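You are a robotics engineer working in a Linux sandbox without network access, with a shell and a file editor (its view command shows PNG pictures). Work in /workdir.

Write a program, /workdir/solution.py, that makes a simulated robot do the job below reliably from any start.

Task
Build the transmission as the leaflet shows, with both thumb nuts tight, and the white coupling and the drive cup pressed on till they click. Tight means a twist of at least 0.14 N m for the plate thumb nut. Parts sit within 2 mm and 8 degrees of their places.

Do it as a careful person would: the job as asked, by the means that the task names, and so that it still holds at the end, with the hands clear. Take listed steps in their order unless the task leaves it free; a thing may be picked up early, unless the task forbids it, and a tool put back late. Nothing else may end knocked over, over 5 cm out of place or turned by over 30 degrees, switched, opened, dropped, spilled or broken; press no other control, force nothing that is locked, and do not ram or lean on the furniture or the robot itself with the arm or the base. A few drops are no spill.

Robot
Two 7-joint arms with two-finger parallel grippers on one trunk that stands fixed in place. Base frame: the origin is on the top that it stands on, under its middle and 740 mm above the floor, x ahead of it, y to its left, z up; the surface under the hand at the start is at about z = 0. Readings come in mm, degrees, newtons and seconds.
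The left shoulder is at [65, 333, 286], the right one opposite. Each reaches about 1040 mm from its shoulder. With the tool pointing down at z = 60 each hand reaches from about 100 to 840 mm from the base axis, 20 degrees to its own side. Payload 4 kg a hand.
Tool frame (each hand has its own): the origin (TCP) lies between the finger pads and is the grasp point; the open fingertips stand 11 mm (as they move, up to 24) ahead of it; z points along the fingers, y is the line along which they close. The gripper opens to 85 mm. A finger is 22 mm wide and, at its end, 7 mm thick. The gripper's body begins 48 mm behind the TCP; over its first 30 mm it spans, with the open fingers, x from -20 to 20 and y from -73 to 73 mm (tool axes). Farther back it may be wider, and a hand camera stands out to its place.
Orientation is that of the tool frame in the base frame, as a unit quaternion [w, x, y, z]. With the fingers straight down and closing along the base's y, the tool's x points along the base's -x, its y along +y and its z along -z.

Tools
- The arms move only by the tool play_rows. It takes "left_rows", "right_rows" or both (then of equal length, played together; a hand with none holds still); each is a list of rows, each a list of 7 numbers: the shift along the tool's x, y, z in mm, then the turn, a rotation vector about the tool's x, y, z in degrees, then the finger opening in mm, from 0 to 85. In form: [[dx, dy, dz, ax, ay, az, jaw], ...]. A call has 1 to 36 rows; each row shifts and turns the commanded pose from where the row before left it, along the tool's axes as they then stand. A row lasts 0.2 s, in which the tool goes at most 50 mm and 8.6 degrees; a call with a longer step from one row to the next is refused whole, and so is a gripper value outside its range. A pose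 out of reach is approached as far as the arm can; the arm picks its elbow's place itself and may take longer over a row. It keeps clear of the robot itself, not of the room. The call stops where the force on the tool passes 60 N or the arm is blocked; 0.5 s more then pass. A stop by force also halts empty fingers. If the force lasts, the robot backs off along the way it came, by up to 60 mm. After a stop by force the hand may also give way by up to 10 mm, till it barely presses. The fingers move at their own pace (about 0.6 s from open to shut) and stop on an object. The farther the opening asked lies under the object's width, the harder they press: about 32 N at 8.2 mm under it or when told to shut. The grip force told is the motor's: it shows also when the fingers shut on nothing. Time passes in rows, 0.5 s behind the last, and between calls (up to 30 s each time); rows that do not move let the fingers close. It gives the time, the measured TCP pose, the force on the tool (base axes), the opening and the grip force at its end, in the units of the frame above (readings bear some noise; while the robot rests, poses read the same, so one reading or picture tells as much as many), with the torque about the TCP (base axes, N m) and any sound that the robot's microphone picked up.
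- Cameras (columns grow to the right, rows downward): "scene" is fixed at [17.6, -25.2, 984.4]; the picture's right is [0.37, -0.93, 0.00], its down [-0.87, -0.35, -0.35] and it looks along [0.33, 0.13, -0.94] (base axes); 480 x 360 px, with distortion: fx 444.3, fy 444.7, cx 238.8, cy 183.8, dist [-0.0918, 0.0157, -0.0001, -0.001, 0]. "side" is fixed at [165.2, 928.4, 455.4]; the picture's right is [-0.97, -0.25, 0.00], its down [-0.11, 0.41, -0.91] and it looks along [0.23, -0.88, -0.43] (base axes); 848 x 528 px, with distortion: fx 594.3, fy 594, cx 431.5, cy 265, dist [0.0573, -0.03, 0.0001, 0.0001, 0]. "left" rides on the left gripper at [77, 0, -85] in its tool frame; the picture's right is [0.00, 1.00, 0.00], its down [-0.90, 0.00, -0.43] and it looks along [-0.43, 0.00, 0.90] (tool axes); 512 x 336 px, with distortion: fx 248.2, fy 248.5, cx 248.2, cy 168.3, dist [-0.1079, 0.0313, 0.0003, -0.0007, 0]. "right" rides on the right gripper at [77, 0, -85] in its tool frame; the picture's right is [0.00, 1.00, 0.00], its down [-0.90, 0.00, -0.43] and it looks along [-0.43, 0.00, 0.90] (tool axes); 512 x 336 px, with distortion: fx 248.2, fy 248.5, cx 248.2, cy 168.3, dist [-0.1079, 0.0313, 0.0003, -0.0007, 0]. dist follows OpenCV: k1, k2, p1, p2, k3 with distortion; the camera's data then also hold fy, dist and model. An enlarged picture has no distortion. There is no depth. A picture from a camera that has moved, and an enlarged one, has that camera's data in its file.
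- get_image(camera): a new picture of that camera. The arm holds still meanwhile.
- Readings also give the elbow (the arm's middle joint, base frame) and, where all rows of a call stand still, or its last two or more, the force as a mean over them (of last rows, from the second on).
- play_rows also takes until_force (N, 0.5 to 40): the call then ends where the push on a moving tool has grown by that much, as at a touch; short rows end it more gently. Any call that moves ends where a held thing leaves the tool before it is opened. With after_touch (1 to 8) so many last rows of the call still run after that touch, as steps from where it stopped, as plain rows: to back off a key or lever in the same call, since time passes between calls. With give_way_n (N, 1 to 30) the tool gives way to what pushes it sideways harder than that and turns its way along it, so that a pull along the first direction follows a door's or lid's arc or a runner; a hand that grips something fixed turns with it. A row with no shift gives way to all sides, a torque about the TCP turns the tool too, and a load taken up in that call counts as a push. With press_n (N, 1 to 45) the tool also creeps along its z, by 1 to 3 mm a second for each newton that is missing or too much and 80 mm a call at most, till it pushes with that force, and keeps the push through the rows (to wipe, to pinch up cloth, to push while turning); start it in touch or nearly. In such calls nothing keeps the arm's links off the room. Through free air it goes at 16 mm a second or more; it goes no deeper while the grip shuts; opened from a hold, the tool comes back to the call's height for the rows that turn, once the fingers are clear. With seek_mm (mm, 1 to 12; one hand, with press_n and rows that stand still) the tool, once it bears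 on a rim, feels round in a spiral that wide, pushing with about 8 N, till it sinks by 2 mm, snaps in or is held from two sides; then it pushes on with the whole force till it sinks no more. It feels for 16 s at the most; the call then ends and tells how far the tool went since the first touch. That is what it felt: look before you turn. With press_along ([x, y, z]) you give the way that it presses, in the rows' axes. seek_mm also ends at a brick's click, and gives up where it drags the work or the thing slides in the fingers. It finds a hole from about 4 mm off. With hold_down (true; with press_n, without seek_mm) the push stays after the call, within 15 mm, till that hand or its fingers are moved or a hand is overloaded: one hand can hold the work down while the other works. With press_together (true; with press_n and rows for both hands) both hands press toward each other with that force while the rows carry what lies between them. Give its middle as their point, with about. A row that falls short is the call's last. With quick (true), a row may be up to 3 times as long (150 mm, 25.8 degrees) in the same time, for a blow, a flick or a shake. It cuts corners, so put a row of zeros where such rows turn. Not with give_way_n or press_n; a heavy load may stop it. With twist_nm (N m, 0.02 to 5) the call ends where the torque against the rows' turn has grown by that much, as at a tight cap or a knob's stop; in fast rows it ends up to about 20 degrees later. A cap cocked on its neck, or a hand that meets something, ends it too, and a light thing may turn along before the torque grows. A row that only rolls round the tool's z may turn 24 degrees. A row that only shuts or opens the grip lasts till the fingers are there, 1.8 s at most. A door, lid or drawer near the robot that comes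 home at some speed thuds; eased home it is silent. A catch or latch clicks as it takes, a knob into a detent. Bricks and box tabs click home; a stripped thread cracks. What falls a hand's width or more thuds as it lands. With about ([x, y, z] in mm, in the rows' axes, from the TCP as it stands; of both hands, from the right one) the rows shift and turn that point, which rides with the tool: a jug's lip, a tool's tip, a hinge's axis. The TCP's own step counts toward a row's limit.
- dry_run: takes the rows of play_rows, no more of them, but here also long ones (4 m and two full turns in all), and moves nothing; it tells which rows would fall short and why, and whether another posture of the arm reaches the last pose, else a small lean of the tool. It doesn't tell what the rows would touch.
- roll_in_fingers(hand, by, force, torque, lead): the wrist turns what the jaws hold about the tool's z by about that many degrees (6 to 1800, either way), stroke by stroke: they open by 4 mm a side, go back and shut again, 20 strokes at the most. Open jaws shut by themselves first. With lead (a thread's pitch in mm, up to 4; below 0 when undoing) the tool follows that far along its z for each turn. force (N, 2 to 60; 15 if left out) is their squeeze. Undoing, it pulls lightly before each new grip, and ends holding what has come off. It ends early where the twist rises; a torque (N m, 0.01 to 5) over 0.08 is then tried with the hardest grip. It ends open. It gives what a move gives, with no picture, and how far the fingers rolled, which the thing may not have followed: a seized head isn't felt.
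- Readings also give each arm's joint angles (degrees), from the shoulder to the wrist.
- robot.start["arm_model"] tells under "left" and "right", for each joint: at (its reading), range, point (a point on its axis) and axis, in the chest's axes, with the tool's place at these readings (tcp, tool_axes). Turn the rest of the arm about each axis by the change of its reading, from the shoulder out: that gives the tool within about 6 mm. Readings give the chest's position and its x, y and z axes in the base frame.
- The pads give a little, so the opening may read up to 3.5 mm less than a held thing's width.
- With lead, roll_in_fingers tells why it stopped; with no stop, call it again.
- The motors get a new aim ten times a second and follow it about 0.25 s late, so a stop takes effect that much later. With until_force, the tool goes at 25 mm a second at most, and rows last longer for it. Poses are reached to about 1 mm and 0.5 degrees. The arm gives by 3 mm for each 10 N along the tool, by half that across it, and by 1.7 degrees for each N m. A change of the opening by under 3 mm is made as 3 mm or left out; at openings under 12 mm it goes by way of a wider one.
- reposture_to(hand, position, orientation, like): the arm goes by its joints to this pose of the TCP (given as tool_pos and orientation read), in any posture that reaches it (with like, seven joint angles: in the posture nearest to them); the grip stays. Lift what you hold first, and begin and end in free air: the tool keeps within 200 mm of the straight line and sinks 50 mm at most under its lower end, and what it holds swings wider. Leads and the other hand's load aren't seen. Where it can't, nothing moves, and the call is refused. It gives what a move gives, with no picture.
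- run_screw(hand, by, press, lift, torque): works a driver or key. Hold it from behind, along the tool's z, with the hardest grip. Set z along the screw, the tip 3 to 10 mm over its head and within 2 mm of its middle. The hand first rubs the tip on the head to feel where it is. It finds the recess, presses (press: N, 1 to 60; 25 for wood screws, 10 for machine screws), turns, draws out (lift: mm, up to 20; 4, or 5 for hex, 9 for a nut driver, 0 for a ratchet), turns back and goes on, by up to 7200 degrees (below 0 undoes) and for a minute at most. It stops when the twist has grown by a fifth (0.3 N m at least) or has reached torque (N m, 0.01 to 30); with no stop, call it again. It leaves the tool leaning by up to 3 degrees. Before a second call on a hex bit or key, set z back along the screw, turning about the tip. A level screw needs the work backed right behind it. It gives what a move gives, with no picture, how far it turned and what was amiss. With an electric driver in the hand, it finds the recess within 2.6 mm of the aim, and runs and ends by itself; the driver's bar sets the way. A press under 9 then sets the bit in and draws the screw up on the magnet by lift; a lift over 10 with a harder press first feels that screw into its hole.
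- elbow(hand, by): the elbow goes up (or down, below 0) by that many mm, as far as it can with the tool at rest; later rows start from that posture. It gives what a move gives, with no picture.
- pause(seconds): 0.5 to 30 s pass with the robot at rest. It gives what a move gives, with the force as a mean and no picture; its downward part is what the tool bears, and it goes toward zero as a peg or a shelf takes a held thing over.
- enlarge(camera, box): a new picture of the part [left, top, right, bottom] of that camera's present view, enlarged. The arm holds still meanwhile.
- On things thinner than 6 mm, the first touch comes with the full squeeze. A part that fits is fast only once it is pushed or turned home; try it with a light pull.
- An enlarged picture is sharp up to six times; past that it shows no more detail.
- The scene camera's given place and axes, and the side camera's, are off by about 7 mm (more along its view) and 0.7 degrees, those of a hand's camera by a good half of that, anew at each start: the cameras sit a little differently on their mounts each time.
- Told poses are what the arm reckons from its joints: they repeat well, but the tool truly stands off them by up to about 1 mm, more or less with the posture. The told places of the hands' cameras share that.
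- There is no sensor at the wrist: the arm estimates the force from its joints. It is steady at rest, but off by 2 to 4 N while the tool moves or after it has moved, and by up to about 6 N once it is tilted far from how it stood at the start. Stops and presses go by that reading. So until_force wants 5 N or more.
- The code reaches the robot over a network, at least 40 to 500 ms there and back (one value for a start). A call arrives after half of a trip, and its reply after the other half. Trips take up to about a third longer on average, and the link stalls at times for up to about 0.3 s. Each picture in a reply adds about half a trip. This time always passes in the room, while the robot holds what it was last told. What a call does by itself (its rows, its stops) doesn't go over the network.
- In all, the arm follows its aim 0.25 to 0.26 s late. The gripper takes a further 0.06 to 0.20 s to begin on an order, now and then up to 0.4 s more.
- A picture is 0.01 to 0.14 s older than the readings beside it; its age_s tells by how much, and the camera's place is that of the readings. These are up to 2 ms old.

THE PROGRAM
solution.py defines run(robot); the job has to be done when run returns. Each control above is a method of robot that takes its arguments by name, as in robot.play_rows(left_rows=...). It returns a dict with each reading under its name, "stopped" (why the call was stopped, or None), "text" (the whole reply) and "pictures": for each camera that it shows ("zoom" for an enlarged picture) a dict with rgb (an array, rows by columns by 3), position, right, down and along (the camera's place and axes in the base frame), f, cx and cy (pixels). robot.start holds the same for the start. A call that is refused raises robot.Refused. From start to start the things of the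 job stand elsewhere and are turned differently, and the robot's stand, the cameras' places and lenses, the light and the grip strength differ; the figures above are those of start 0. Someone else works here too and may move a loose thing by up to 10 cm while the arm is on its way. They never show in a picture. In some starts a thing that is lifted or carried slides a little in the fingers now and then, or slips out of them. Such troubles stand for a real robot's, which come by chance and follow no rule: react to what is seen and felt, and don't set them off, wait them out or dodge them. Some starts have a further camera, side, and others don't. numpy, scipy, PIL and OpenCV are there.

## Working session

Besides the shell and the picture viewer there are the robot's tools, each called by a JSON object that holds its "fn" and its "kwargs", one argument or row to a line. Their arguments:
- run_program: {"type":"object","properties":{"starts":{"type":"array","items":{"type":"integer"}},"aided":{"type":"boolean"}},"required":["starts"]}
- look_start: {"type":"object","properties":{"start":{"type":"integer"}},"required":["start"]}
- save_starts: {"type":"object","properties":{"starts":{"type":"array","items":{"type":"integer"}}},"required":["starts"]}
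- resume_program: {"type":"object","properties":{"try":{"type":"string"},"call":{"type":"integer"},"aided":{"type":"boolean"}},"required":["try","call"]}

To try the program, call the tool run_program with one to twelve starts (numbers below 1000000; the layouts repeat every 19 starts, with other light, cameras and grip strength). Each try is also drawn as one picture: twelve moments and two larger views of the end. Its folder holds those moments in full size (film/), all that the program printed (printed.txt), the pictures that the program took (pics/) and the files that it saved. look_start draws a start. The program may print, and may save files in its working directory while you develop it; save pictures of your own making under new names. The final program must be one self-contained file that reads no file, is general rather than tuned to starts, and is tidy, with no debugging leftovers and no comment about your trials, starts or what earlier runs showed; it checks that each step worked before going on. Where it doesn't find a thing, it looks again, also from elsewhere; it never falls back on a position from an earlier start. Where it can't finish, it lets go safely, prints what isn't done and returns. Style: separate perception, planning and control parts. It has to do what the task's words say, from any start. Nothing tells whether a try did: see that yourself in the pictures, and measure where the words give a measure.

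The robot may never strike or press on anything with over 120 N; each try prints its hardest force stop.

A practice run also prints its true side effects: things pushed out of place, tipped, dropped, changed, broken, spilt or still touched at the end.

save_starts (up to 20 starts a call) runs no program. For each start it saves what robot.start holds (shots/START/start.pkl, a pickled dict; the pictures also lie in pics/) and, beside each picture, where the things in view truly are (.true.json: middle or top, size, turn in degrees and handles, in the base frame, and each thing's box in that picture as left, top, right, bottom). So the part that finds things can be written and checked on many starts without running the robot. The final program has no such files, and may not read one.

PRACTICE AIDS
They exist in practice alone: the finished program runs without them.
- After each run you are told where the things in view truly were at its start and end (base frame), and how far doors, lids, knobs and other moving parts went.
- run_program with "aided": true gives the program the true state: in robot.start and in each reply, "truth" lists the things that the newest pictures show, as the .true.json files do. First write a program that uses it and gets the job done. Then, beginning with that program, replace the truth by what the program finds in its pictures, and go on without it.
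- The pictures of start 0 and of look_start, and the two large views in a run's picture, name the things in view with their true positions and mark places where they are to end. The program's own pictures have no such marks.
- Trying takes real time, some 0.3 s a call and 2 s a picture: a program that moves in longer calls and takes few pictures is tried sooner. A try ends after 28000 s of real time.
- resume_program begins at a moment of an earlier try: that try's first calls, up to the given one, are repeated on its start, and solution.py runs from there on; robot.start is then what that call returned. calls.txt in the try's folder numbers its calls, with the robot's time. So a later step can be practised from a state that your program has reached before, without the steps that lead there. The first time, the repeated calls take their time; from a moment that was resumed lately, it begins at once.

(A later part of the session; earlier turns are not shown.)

```bash
cd /workdir; sed -n 300,600p src/d_scene.py
```

```text
    if on_edge(kind, pose) and scene.on_assembly(part):
        usual *= 0.6
    if room < -4.5:
        usual *= 0.5
    for other in hiders:
        if doubles(part, other):
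            usual *= 0.4 * (other.distance(part.middle) > 2.5)
    usual *= 0.7 ** scene.refuted(part)
    colours = colour_match(kind, pose, views, room < 6 or scene.on_assembly(part))
    part.score = usual * colours * agreement(kind.shape, pose, views, hiders) / kind.crisp
    return part


def best_of(parts):
    return max(parts, key=lambda part: part.score)


def seek_upright(kind, cells, views, scene, hiders):
    """The best upright pose of a kind with its axis through one of the cells."""
    middle, found = cells.mean(0) * (1, 1, 0), []
    levels = {*scene.floor(middle + grid(span(12, 6), span(12, 6), [0])), *[PEG_SHOULDER] * (kind is BEARING)}
    for level in levels:
        pose = search(kind.shape, [shift(*middle[:2], level)], cells * (1, 1, 0) - middle, views, 1.2, hiders)
        pose = fit(kind.shape, pose, views, (3, 3, 0.3, 0.2, 0.2, 1), hiders, (2, 1.5, 1, 0.7))
        found.append(rated(kind, pose, views, scene, hiders))
    return best_of(found)


def seek_fallen(kind, cells, views, scene, hiders, anyhow=False):
    """The best pose of a kind that rests with its middle over one of the cells: in one of its
    usual leans, or anyhow, as it may when it has dropped onto other things."""
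    middle, found, reach = cells.mean(0) * (1, 1, 0), [], 110
    offsets = cells[:, :2] - middle[:2]
    ground = scene.relief(middle + grid(span(reach, 1), span(reach, 1), [0])).reshape(2 * reach + 1, -1)
    for tilt in range(0, 91 if kind.reversible else 181, 15) if anyhow else kind.rests:
        poses, shifts = [], []
        for way in range(0, 360, 15 if tilt % 180 else 360):
            pose = turn("z", way) @ turn("y", tilt) @ shift(*-kind.shape.middle)
            rims = apply(pose, kind.shape.edges[::3, :3])
            i, j = np.clip(np.round(offsets[:, None] + rims[:, :2]).astype(int) + reach, 0, 2 * reach).T
            heights = (ground[i, j].T - rims[:, 2]).max(1)
            usual = np.median(heights)
            poses.append(shift(*middle[:2], usual) @ pose)
            shifts.append(np.vstack([np.c_[offsets, heights - usual + rise] for rise in (0, 5)[:1 + anyhow]]))
        pose = search(kind.shape, poses, shifts, views[:2 + anyhow], 1.5, () if anyhow else hiders)
        spread = (3, 3, 3, 1, 10, 10) if anyhow else (3, 3, 0.3, 1, 3, 10)
        pose = fit(kind.shape, pose, views, spread, hiders, (3, 2.5, 2, 1.5, 1.2, 1, 0.7),
                   axes=spun_like(np.eye(4), pose @ turn("y", -tilt)) if tilt % 180 else np.eye(4))
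        found.append(rated(kind, pose, views, scene, hiders))
        found[-1].score *= 0.9 ** anyhow
    return best_of(found)


def patches(scene, views, hiders):
    """The patches of cells that may be parts. Steel mirrors the table, so that only a sleeve's top shows."""
    found = []
    for level in (14, 34):
        chart = Overhead(views, hiders, level)
        leads = np.zeros(chart.seen.shape, bool)
        for lead in scene.leads:
            leads |= lead.distance(chart.cells * (1, 1, 0)) < 0
        for cells in chart.blobs(chart.on_table(scene) & ~chart.bare & ~leads, 6, 90):
            known = any(np.linalg.norm(other[:, :2] - cells[:, :2].mean(0), axis=1).min() < 5 for other in found)
            if rectangle(cells)[1] < 130 and not known:
                found.append(cells)
    around = grid((-8, 0, 8), (-8, 0, 8), [0])
    return [np.unique((cells[:, None] + around).reshape(-1, 3), axis=0) for cells in found]


def assembly_tiles(scene):
    """Patches of cells that cover the assembly and its near surroundings."""
    tile = grid(span(24, CELL), span(26, CELL), [0])
    return [apply(scene.base, tile + (x, y, 35)) for x in span(96, 48) for y in (-26, 26)]


def guess_parts(kinds, cells, views, scene, hiders, anyhow):
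    """Poses of the kinds that could account for a patch of cells."""
    kinds = [kind for kind in kinds if anyhow or colour_share((kind.colours[0], Colour.GLARE), cells, views) > 0.02]
    guesses = [seek_fallen(kind, cells, views, scene, hiders, True) if anyhow else
               seek_upright(kind, cells, views, scene, hiders) for kind in kinds]
    if not anyhow and all(part.score < SURE for part in guesses):
        guesses += [seek_fallen(kind, cells, views, scene, hiders) for kind in kinds]
    return guesses


def find_round_parts(scene, views, least, anyhow=False):
    """Adds the small parts that are missing from the scene, as far as the views show them with a least score."""
    tried = {}
    while kinds := [kind for kind in ROUND_KINDS if scene.missing(kind)]:
        hiders, guesses = scene.fixtures() + scene.assembly() + scene.loose, []
        for cells in patches(scene, views, hiders) + assembly_tiles(scene) * anyhow:
            near = [solid for solid in hiders if solid.distance(cells).min() < 60]
            chosen, key = views_of(cells.mean(0), views, [] if anyhow else near), (cells.tobytes(), len(near))
            if chosen and key not in tried:
                tried[key] = guess_parts(kinds, cells, chosen, scene, near, anyhow)
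            guesses += tried.get(key, [])
        added = []
        for part in sorted(guesses, key=lambda part: -part.score):
            clear = all(other.distance(part.middle) > 3 for other in scene.loose + scene.assembly()[1:])
            clear = clear and not any(doubles(part, other) for other in added)
            if scene.missing(part.kind) and clear and part.score > max(least, 0.6 * added[0].score if added else 0):
                part.unsure = anyhow or part.score < 0.3 or lean(part.pose) > 10
                scene.loose.append(part)
                added.append(part)
        if not added:
            break


def find_in_empty_slots(scene, views):
    """Adds missing parts that seem to have dropped into an empty slot of their kind."""
    for slot in scene.slots:
        seat = slot.part(scene.base)
        vacant = scene.missing(slot.kind) and not (slot.filled or scene.refuted(seat))
        if vacant and (chosen := views_of(seat.middle, views)):
            found = find_in_slot(slot, chosen, scene)
            found.unsure = True
            scene.loose += [found] * bool(found.score > slot.kind.evident)


def read_clutter(scene, views):
    """Whatever else stands on the mats or the table: holders and pegs."""
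    chart = Overhead(views, scene.fixtures() + scene.assembly() + scene.loose + scene.leads)
    odd = chart.blobs(on_mats(scene, chart) & (chart.shares[Colour.WOOD] > 0.3), 2, 8)
    odd += chart.blobs(chart.on_table(scene) & ~chart.bare, 6, 150)
    clutter = [slab(cells, 0, CLUTTER_TOP) for cells in odd]
    for part in scene.loose:
        raised = abs(part.pose[2, 3] - PEG_SHOULDER) < 2.5 and lean(part.pose) < 10 and not scene.on_assembly(part)
        if raised and part.kind is BEARING:
            clutter.append(post(5, -10, BEARING.height - 0.5, part.pose))
        if raised and part.kind is PLATE:
            clutter += [post(6, -10, 20, part.pose @ shift(x)) for x in STUDS]
    return clutter


def look_over(scene, views, anyhow=False):
    """Brings the scene up to date where the views show it. Parts may lie anyhow once one has dropped."""
    def unseen(solids):
        return [solid for solid in solids if len(views_of(solid.middle, views, scene.fixtures())) < 2]

    scene.loose = unseen(scene.loose)
    if scene.missing(PLATE):
        plate = find_plate(PLATE, views, scene, scene.fixtures() + scene.assembly())
        if anyhow and not (plate and plate.score > 0.7):
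            plate = max(filter(None, (plate, *seek_fallen_plate(views, scene))), key=lambda p: p.score, default=None)
        scene.loose += [plate] if plate and plate.score > 0.3 else []
    if anyhow:
        find_in_empty_slots(scene, views)
        find_round_parts(scene, views, 0.35)
        find_round_parts(scene, views, 0.3, anyhow=True)
    find_round_parts(scene, views, LIKELY)
    scene.clutter = unseen(scene.clutter) + read_clutter(scene, views)


# ======================================================================================
# Perception: close looks
# ======================================================================================

def sunk(part, scene):
    """How far a part seems to be under the level that it rests on."""
    rims = apply(part.pose, part.shape.edges[:, :3])
    depths = [(scene.relief(rims) - rims[:, 2]).max()]
    depths += [level - part.pose[2, 3] for kind, level in PEGGED.items() if part.kind is kind]
    return min(depths, key=abs)


def settled(part, views, scene, hiders):
    """A part found roughly, measured finely in close views. They tell its height less well than its rest does."""
    kind, pose = part.kind, part.pose
    tilts = [0.3 if lean(pose) < 2 else 5] * 2
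    spin = 3 if kind is PLATE else tilts[0]
    reaches = (2.5, 2) * (kind is PLATE) + (1.5, 1, 0.7, 0.5, 0.4)
    pose = fit(kind.shape, pose, views, (2, 2, 2, *tilts, spin), hiders, reaches)
    found = rated(kind, pose, views, scene, hiders)
    if abs(depth := sunk(found, scene)) < 2.5:
        found.pose = fit(kind.shape, shift(z=0.7 * depth) @ pose, views, (2, 2, 0.01, *tilts, spin), hiders)
    else:
        found.score *= 0.75
    return found


def neighbours(part, scene):
    return [other for other in scene.fixtures() + scene.assembly() + scene.loose
            if other is not part and other.distance(part.middle) < 120]


def right_way_round(part, expected, views, scene, hiders):
    """A squat part, whose ends look much alike, with the end up that its fine edges bear out."""
    kind, guesses = part.kind, [part]
    for start in (expected, part.pose, end_for_end(part.pose, kind)):
        pose = search(kind.shape, [start], grid(span(6, 0.5), span(6, 0.5), span(1, 1)), views, 0.4, hiders)
        guesses.append(settled(part_at(kind, pose), views, scene, hiders))
    proofs = [(on_edges(kind.shape, guess.pose, views, hiders, 0.25) - 0.3).sum() for guess in guesses]
    return guesses[np.argmax(np.where([lean(guess.pose) > 120 for guess in guesses], 0.7, 1) * proofs)]


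def find_again(part, views, scene):
    """A loose part as close views show it, or None if it is no longer near its place."""
    kind, hiders = part.kind, neighbours(part, scene)
    poses = [part.pose @ turn("z", a) for a in (span(2, 1) if kind is PLATE else [0])]
    pose = search(kind.shape, poses, grid(span(8, 1), span(8, 1), span(2, 2)), views, 1, hiders)
    found = settled(part_at(kind, pose), views, scene, hiders)
    if kind is not PLATE and (found.score < SURE or lean(pose) > 2):
        cells = part.middle + grid(span(10, 1.5), span(10, 1.5), [0])
        guesses = [seek_upright(kind, cells, views, scene, hiders), seek_fallen(kind, cells, views, scene, hiders)]
        found = best_of([found] + [settled(guess, views, scene, hiders) for guess in guesses])
        if found.score < 0.35:
            guess = seek_fallen(kind, cells, views, scene, hiders, anyhow=True)
            found = best_of([found, settled(guess, views, scene, hiders)])
    if kind in FASTENED:
        found = right_way_round(found, part.pose, views, scene, hiders)
    return found if found.score > LIKELY else None


def still_there(part, views, last, hiders):
    """Whether the last view shows a part about as well as the earlier ones did, if it can show it at all."""
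    if len(last.outline(part.shape, part.pose, hiders)[0]) < 40:
        return True
    return agreement(part.shape, part.pose, [last], hiders) > 0.45 * agreement(part.shape, part.pose, views, hiders)


def find_base_again(views, scene, guesses, doubtful=None):
    """The base in close views of the assembly, or None if it is near none of the guesses.
    The part in a doubtful slot is not relied on."""
    base, *built = scene.assembly()
    covered = scene.covered() and not (doubtful and doubtful.kind is PLATE)
    lead, found = next(part for part in built if part.kind is PLATE) if covered else base, []
    for guess in guesses:
        move = shift(*guess[:2, 3]) @ turn("z", heading(guess)) @ inverse(base.pose)
        others = [Solid(part.shape, move @ part.pose) for part in (base, *built) if part is not lead]
        pose = search(lead.shape, [move @ lead.pose @ turn("z", a) for a in span(1.5, 1.5)],
                      grid(span(7, 0.8), span(7, 0.8), span(1.5, 1.5)), views, 0.8, others)
        pose = fit(lead.shape, pose, views, (3, 3, 1.5, 0.15, 0.15, 2), others, (2, 1.5, 1, 0.7, 0.5, 0.4))
        found.append(part_at(BASE, pose @ inverse(lead.pose) @ base.pose, agreement(lead.shape, pose, views, others)))
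    return best_of(found) if found and best_of(found).score > 0.35 else None


def find_moved_base(views, scene):
    """The base in views of the table, wherever it now stands; or None."""
    chart = Overhead(views, scene.fixtures(), UPPER_TOP if scene.covered() else LOWER_TOP)
    guesses = [rectangle(cells)[0] @ turn("z", flip) for cells in red_patches(chart) for flip in (0, 180)]
    guesses = [guess for guess in guesses if abs(heading(inverse(scene.base) @ guess)) < 100
               and np.linalg.norm((guess - scene.base)[:3, 3]) < 150]
    return find_base_again(views, scene, guesses)


def find_seat(slot, views, scene):
    """A slot's pose, measured on the very part that it is to go on or into. The last view counts most."""
    parts = scene.assembly()
    host = min((part for part in parts if part.kind is slot.host),
               key=lambda part: np.linalg.norm(part.middle - slot.pose(scene.base)[:3, 3]))
    hiders = [part for part in parts if part is not host]
    pose = fit(host.shape, host.pose, views, (0.7, 0.7, 0.3, 0.05, 0.05, 0.3), hiders, (1, 0.7, 0.5, 0.4))
    if len(views) > 2:
        pose = fit(host.shape, pose, views[-1:], (0.3, 0.3, 0.2, 0.05, 0.05, 0.1), hiders, (0.6, 0.4, 0.3))
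    return pose @ inverse(host.pose) @ slot.pose(scene.base)


def find_in_hand(kind, expected, tool, views):
    """A held part as the hand's camera sees it. It may have slid or turned between the pads."""
    def guess(start, spread):
        pose = fit(kind.shape, start, views, spread, (), (1.2, 1, 0.7, 0.5, 0.4, 0.3, 0.3), expected, tool)
        return part_at(kind, pose, agreement(kind.shape, pose, views, (), 0.2))

    pivot, shifts = tool @ shift(z=20), grid(span(6, 0.5), [0], span(8, 0.5)) @ tool[:3, :3].T
    poses = [pivot @ turn("y", angle) @ inverse(pivot) @ expected for angle in (0, -6, 6, -12, 12, -20, 20)]
    starts = [expected] + [search(kind.shape, choice, shifts, views, 0.4) for choice in (poses[:1], poses)]
    steady = guess(expected, (0.7, 0.6, 0.4, 0.5, 1.5, 0.7))
    slid = [guess(start, (2, 0.6, 2, 0.5, 3, 0.7)) for start in starts]
    slid[0].score *= 1.1
    small = np.linalg.norm(((steady.pose - expected)[:3, 3] @ tool[:3, :3])[::2]) < 0.9
    return steady if small and steady.score > 0.8 * best_of(slid).score else best_of(slid)


def find_in_slot(slot, views, scene):
    """The slot's part as it sits at or near its place."""
    shape, seat = slot.kind.shape, slot.pose(scene.base)
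    hiders, guesses = scene.assembly(without=slot), []
    for start in (seat, search(shape, [seat], grid(span(3, 1), span(3, 1), np.arange(0, 10)), views, 0.6, hiders)):
        pose = fit(shape, start, views, (2, 2, 3, 4, 4, 1), hiders, (1.2, 1, 0.7, 0.5, 0.4, 0.4))
        score = agreement(shape, pose, views, hiders) * colour_match(slot.kind, pose, views, True)
        guesses.append(part_at(slot.kind, pose, score))
    return best_of(guesses)
```

```bash
cd /workdir; cat src/h_job.py
```

```text
# ======================================================================================
# Control: taking, fitting and fastening parts
# ======================================================================================

SNUG, TIGHT = 0.18, 0.26  # N m; the twist at which a nut is down, and that with which it is finished
PUSHES = (20, 30, 40)     # N; for cup and coupling
PROBES = ((0, 0), (0.8, 0), (-0.8, 0), (0, 0.8), (0, -0.8), (0, 0))  # aims beside a seat, along the hand's axes


def surroundings(part, margin):
    """Points in and round a part."""
    low, high = part.shape.low - margin, part.shape.high + margin
    return apply(part.pose, grid(*(np.linspace(a, b, 4) for a, b in zip(low, high))))


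class Errand:
    """What one hand does for one slot."""

    def __init__(self, crew, plan):
        self.crew, self.scene, self.plan, self.slot = crew, crew.scene, plan, plan.slot
        self.arm, self.goal = crew.engage(plan.hand), plan.place

    def attempt(self):
        """Carries the errand out. Where the arm finds no way, the next plan is to take another."""
        try:
            self.carry_out()
        except NoWay:
            self.scene.failed.append(self.goal.part @ self.plan.grip.tool)
            raise

    def hover(self, stance):
        return shift(z=stance.rise) @ stance.part @ self.plan.grip.tool

    def look_at_base(self, points):
        """Measures the base anew, in two views of points. Returns the views."""
        views = self.crew.look(self.arm, self.hover(self.plan.place), points)
        base = find_base_again(views, self.scene, [self.scene.base], self.slot)
        if base is None:
            self.scene.doubt = self.scene.base[:3, 3]
            raise Trouble("the base is no longer where it was")
        self.scene.base = base.pose
        return views

    def inspect(self):
        """Makes sure that the slot's part is in it. Returns how far over its seat it is."""
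        scene, slot, kind = self.scene, self.slot, self.slot.kind
        reach = 95 if kind is PLATE else 42
        views = self.look_at_base(apply(slot.pose(scene.base), grid(span(reach, reach), (-32, 0, 32), (0, kind.height))))
        found = find_in_slot(slot, views, scene)
        limits = (2.8, 8.5, 12) if kind in FASTENED else (1.8, 1.8, 6)
        aside, over, tilt = misfit(found, slot.pose(scene.base))
        if found.score > kind.evident and np.less((aside, over, tilt), limits).all():
            return over
        slot.filled = False
        if found.score > 1.3 * kind.evident:
            scene.loose.append(found)
        else:
            scene.doubt = found.middle
        raise Trouble(f"the {kind.name} is not in its place")

    def carry_out(self):
        self.inspect()
        self.slot.done = True


class Handling(Errand):
    """One transfer, from the look at the loose part to the check of it in its slot."""

    def carry_out(self):
        self.kind, self.goal = self.plan.part.kind, self.plan.pick
        try:
            self.take(self.approach())
            self.goal = self.plan.place
            if self.slot:
                self.fit()
            else:
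                self.set_down(self.plan.place)
        except Trouble:
            self.withdraw()
            raise
        if self.slot and self.kind not in FASTENED:
            super().carry_out()

    def holding(self):
        return -4 < self.arm.opening - self.plan.grip.width < 2.5

    def forget(self, why):
        """Takes the part out of the scene, so that it is sought again."""
        self.scene.loose.remove(self.plan.part)
        self.scene.doubt = self.plan.part.middle
        return Trouble(why)

    def approach(self):
        """Measures the loose part and brings the open fingers just over it. Returns its pose."""
        arm, plan, scene, part = self.arm, self.plan, self.scene, self.plan.part
        arm.set_jaw(plan.pick.opening)
        views = self.crew.look(arm, self.hover(plan.pick), surroundings(part, 8))
        found = find_again(part, views, scene)
        if found is None:
            scene.mistaken.append(part)
            raise self.forget(f"the {self.kind.name} is no longer where it was")
        pose, expected = alike(found, plan.pick.part), part.middle
        if angle_between(pose[:3, 2], plan.pick.part[:3, 2]) > 8 or np.linalg.norm(found.middle - expected) > 7:
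            part.pose, part.unsure = found.pose, found.score < 0.3
            raise Trouble(f"the {self.kind.name} lies otherwise than it seemed")
        tool = pose @ plan.grip.tool
        self.crew.travel(arm, shift(z=plan.pick.rise) @ tool, plan.pick.joints)
        clearance = surroundings(found, 0)[:, 2].max() + 6 - apply(tool, arm.outline())[:, 2].min()
        arm.go(shift(z=clearance) @ tool, 25)
        last, hiders = arm.look_at(surroundings(found, 4)), neighbours(part, scene)
        found = settled(found, views + [last], scene, hiders)
        if not still_there(found, views, last, hiders):
            raise self.forget(f"the {self.kind.name} has been moved")
        return alike(found, pose)

    def take(self, pose):
        arm, plan = self.arm, self.plan
        tool = pose @ plan.grip.tool
        if arm.feel(tool, 4):
            arm.rise(1.5)
        elif (lag := arm.pose[2, 3] - tool[2, 3]) > 0.4:
            arm.feel(shift(z=-lag) @ tool)
        if arm.pose[2, 3] < tool[2, 3] + 0.6 * self.kind.hold:
            arm.set_jaw(plan.grip.width - 9)
        if not self.holding():
            self.scene.failed.append(tool)
            arm.set_jaw(plan.pick.opening)
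            raise self.forget(f"the fingers did not get hold of the {self.kind.name}")
        self.scene.loose.remove(plan.part)
        plan.pick.part, arm.load = pose, part_at(self.kind, centred(inverse(arm.pose) @ pose, plan.grip))
        arm.rise(12, 4)
        arm.rise(plan.pick.rise - 12, 15)
        self.check_load()

    def check_load(self):
        """Measures how the part sits in the fingers now."""
        arm = self.arm
        view = arm.look_at(surroundings(arm.riders(arm.pose)[1], 4), see_load=True)
        if not self.holding():
            raise Trouble(f"the {self.kind.name} has slipped out of the fingers")
        found = find_in_hand(self.kind, view.tool @ arm.load.pose, view.tool, [view])
        if found.score > LIKELY:
            arm.load = part_at(self.kind, inverse(view.tool) @ found.pose)

    def tool_for(self, pose, height):
        """The tool's pose with the held part at a height over a pose."""
        return shift(z=height) @ pose @ inverse(self.arm.load.pose)

    def over(self, seat):
        """How far the held part's foot is over a seat."""
        return (self.arm.pose @ self.arm.load.pose - seat)[2, 3]

    def let_go(self, opening):
        self.arm.set_jaw(opening)
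        self.arm.load = None
        self.arm.clear()

    def fit(self):
        arm, plan, scene, slot = self.arm, self.plan, self.scene, self.slot
        views = self.look_at_base(apply(scene.base, grid(span(80, 20), span(28, 14), (LOWER_TOP, slot.mouth))))
        seat, depth = spun_like(find_seat(slot, views, scene), plan.place.part), slot.mouth - slot.z
        self.crew.travel(arm, self.tool_for(seat, plan.place.rise), plan.place.joints)
        misses = []
        for probe in PROBES:
            arm.go(self.tool_for(seat, depth + 18), 15)
            close = arm.look_at(apply(slot.pose(scene.base), grid((-30, 30), (-28, 28), [depth])))
            self.check_load()
            seat = spun_like(find_seat(slot, views + [close], scene), seat)
            aim = seat @ shift(*probe)
            arm.go(self.tool_for(aim, depth + 6), 6)
            if self.insert(aim, misses):
                slot.filled = True
                return self.let_go(plan.place.opening)
            misses.append(self.over(seat))
            arm.rise(max(depth + 10 - self.over(seat), 6), 6)
            if min(misses) > 6 and len(misses) == 3:
                break
        scene.failed.append(self.tool_for(seat, 0))
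        scene.question(slot)
        raise Trouble(f"the {self.kind.name} does not go in")

    def insert(self, seat, misses):
        """Lowers the held part into its seat, and feels for the way where it catches. Returns whether it is in.
        A bearing sinks so little before the fingertips land that a miss, on the rim, may have to tell the level."""
        arm, kind = self.arm, self.kind
        arm.feel(self.tool_for(seat, -4))
        if kind is BEARING:
            stands_out = apply(inverse(arm.load.pose), hand_points(self.plan.grip.width))[:, 2].min()
            limit = max(POCKET_DEPTH - 0.5 * min(stands_out, POCKET_DEPTH), *(miss - 1.3 for miss in misses), 0)
            limit = 5.0 if len(misses) == len(PROBES) - 1 else min(limit, 4.2)
        else:
            limit = 7.5 if kind is NUT else 5.5
            if self.holding() and self.over(seat) > 4.2:
                self.work_in(seat)
        if not self.holding():
            raise Trouble(f"the {kind.name} has slipped out of the fingers")
        return self.over(seat) < limit and np.linalg.norm((arm.pose @ arm.load.pose - seat)[:2, 3]) < 3.5

    def work_in(self, seat):
        """Pushes a nut onto its stud, turns a gear to and fro while it bears on other teeth,
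        and feels round for the way with anything else."""
        arm = self.arm
        if self.kind is NUT:
            arm.press(8)
        elif self.kind in GEARS and self.over(seat) > self.slot.mouth - self.slot.z + 1.5:
            turns = [arm.load.pose @ turn("z", a) @ inverse(arm.load.pose) for a in [2] * 5 + [-2] * 10 + [2] * 5]
            arm.press(6, [untwist(step) for step in turns])
        else:
            arm.press(8, seek_mm=3)

    def set_down(self, stance):
        arm = self.arm
        self.crew.travel(arm, self.tool_for(stance.part, stance.rise), stance.joints)
        self.check_load()
        arm.go(self.tool_for(stance.part, 18), 15)
        arm.feel(self.tool_for(stance.part, -8))
        part = part_at(self.kind, stance.part)
        part.pose = shift(z=sunk(part, self.scene)) @ part.pose
        self.scene.loose.append(part)
        self.let_go(stance.opening)

    def withdraw(self):
        """Puts back what the hand still holds, or notes where it has dropped it."""
        arm = self.arm
        for _ in range(3):
            arm.set_jaw(arm.jaw)
            if arm.load and not self.holding():
                self.scene.doubt, arm.load = arm.riders(arm.pose)[1].middle, None
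            with contextlib.suppress(Trouble):
                arm.clear()
                if arm.load:
                    self.set_down(self.plan.pick)
                return
        if arm.load:
            raise GiveUp(f"the {self.kind.name} can't be put down")


class Fastening(Errand):
    """Tightens a nut that sits on its stud, or presses cup or coupling home."""

    def carry_out(self):
        arm, plan, slot = self.arm, self.plan, self.slot
        arm.set_jaw(plan.place.opening)
        over = self.inspect()
        tool = shift(z=over) @ spun_like(slot.pose(self.scene.base), plan.place.part) @ plan.grip.tool
        self.crew.travel(arm, shift(z=plan.place.rise) @ tool, plan.place.joints)
        try:
            arm.go(shift(z=14) @ tool, 15)
            fast = self.tighten(tool) if slot.kind is NUT else self.press_home(tool)
        finally:
            arm.set_jaw(plan.place.opening)
            arm.clear()
        over = self.inspect()
        if slot.kind is NUT and over < 0.9 and not fast:
            slot.filled = False
            self.scene.loose.append(part_at(NUT, end_for_end(slot.pose(self.scene.base), NUT)))
            raise Trouble("the thumb nut turns freely, as it does when it is upside down")
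        if over > (2.2 if fast else 0.9):
            raise Trouble(f"the {slot.kind.name} is not fast yet")
        slot.done = True

    def tighten(self, tool):
        if self.arm.feel(tool, 3):
            raise Trouble("the fingers met something beside the nut")
        snug = any(self.arm.roll(1080, SNUG) for _ in range(4))
        if snug:
            self.arm.roll(40, TIGHT)
        return snug

    def press_home(self, tool):
        self.arm.feel(shift(z=-4) @ tool)
        for force in PUSHES:
            self.arm.press(force)
            if "snap" in self.crew.link.heard:
                return True
        return False


class Dragging(Errand):
    """Draws a loose part away from what keeps the fingers from gripping it."""

    def carry_out(self):
        arm, plan = self.arm, self.plan
        tool = plan.place.part @ plan.grip.tool
        arm.set_jaw(0)
        self.crew.travel(arm, self.hover(plan.place), plan.place.joints)
        try:
            arm.go(shift(z=10) @ tool, 15)
            if arm.feel(shift(z=-9) @ tool):
                arm.press(TOUCH, [np.r_[plan.way @ tool[:3, :3] / 24, 0, 0, 0]] * 24)
        finally:
            arm.clear()


# ======================================================================================
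# The job
# ======================================================================================

ATTEMPTS = 16      # for each slot
VAIN_SEARCHES = 2  # of the whole table, before a part is given up for lost


class Job:
    def __init__(self, robot):
        self.scene = Scene()
        self.crew = Crew(robot, self.scene)
        self.vain_searches = 0

    def survey(self):
        crew = self.crew
        hands = sorted(crew.arms, key=lambda hand: hand != crew.busy)
        return [view for hand in hands for view in crew.survey(hand, survey_poses(hand, crew.arms[hand].camera))]

    def explore(self):
        """Looks the table over, and corrects the hands' cameras on the base."""
        crew, scene = self.crew, self.scene
        crew.begin()
        views = self.survey()
        for arm in crew.arms.values():
            arm.camera.wood = wood_tint([view for view in views if view.camera is arm.camera])
        read_room(scene, views)
        base = find_plate(BASE, views, scene, scene.fixtures())
        if base is None:
            raise GiveUp("the base is not in sight")
        scene.base = base.pose
        for hand in reversed(crew.arms):
            arm = crew.engage(hand)
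            face = apply(scene.base, grid((-90, 90), (-30, 30), [LOWER_TOP]))
            close = [arm.look_at(face) for _ in crew.visit(arm, calibration_poses(hand, scene.base))]
            scene.base = calibrate(arm.camera, close, scene.base, scene.fixtures())
        read_room(scene, views)
        look_over(scene, views)

    def sweeps(self, doubt):
        """Ever wider looks: round a doubtful place, at the assembly, over the table, and at all of it closely."""
        crew, scene = self.crew, self.scene
        base = scene.base[:3, 3]
        if doubt is not None:
            yield crew.survey_round(doubt)
            if np.linalg.norm((doubt - base)[:2]) > 60:
                yield crew.survey_round(base)
        yield self.survey()
        for place in grid((480, 280, 100), np.arange(scene.right + 110, scene.left, 220)):
            yield crew.survey_round(place)

    def examine(self, kind):
        """Takes a close look at the parts of a kind that the wide views left unsure."""
        scene = self.scene
        for part in [part for part in scene.loose if part.kind is kind and part.unsure]:
            part.unsure = False
            if views := self.crew.close_up(surroundings(part, 14)):
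                found = find_again(part, views, scene)
                scene.loose.remove(part)
                (scene.loose if found else scene.mistaken).append(found or part)

    def accounted_for(self, kind):
        self.examine(kind)
        self.scene.claim()
        return not self.scene.missing(kind)

    def search(self, kind):
        """Looks till every part of a kind is accounted for. After the nearest looks, faint likenesses count too."""
        scene, sweeps, unread = self.scene, filter(None, self.sweeps(self.scene.doubt)), []
        scene.doubt = None
        for count, views in enumerate(sweeps):
            if len(close := views_of(scene.base[:3, 3], views)) > 1:
                if base := find_base_again(close, scene, [scene.base]) or find_moved_base(views, scene):
                    scene.base = base.pose
            look_over(scene, views, anyhow=True)
            unread.append(views)
            while not self.accounted_for(kind) and unread and count:
                find_round_parts(scene, unread.pop(0), LIKELY, anyhow=True)
            if not scene.missing(kind):
                return
        self.vain_searches += 1
        if self.vain_searches == VAIN_SEARCHES and not scene.at_hand(kind):
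            raise GiveUp(f"no {kind.name} is in sight")

    def step(self, slot):
        """Does the next thing that a slot needs."""
        crew, scene = self.crew, self.scene
        self.examine(slot.kind)
        if scene.doubt is not None or not (slot.filled or scene.at_hand(slot.kind)):
            self.search(slot.kind)
        if slot.filled:
            plan = plan_visit(scene, slot, crew.room, crew.postures(), crew.busy)
            (Fastening if slot.kind in FASTENED else Errand)(crew, plan).attempt()
        elif plan := plan_transfer(scene, slot, crew.room, crew.postures(), crew.busy):
            Handling(crew, plan).attempt()
        else:
            self.free(scene.at_hand(slot.kind)[0])

    def free(self, part):
        """Has a part that can't be gripped looked at again; if that has been done, draws it aside first."""
        crew, scene = self.crew, self.scene
        scene.doubt, again = part.middle, any(part.distance(place) < DRAGS[0] for place in scene.awkward)
        scene.awkward.append(part.middle)
        if not again:
            raise Trouble(f"the {part.kind.name} can't be gripped where it seems to lie")
        Dragging(crew, plan_drag(scene, part, crew.room, crew.postures())).attempt()

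    def build(self):
        """Works on the first slot that isn't done, till all are."""
        attempts, last = dict.fromkeys(self.scene.slots, ATTEMPTS), None
        while slot := next((slot for slot in self.scene.slots if not slot.done), None):
            if not attempts[slot]:
                raise GiveUp(f"the {slot.name} can't be fitted")
            if slot is not last:
                self.crew.link.heard, last = "", slot
            attempts[slot] -= 1
            try:
                self.step(slot)
            except Trouble as trouble:
                print(f"{slot.name}: {trouble}")

    def finish(self):
        """Takes the hands clear and tells what isn't done."""
        with contextlib.suppress(Trouble):
            self.crew.park()
        left = [slot.name for slot in self.scene.slots if not slot.done]
        print("Not done: " + ", ".join(left) if left else "The transmission is built.")


def run(robot):
    job = Job(robot)
    try:
        job.explore()
        job.build()
    except (Trouble, GiveUp) as reason:
        print(f"Giving up: {reason}")
    job.finish()
```

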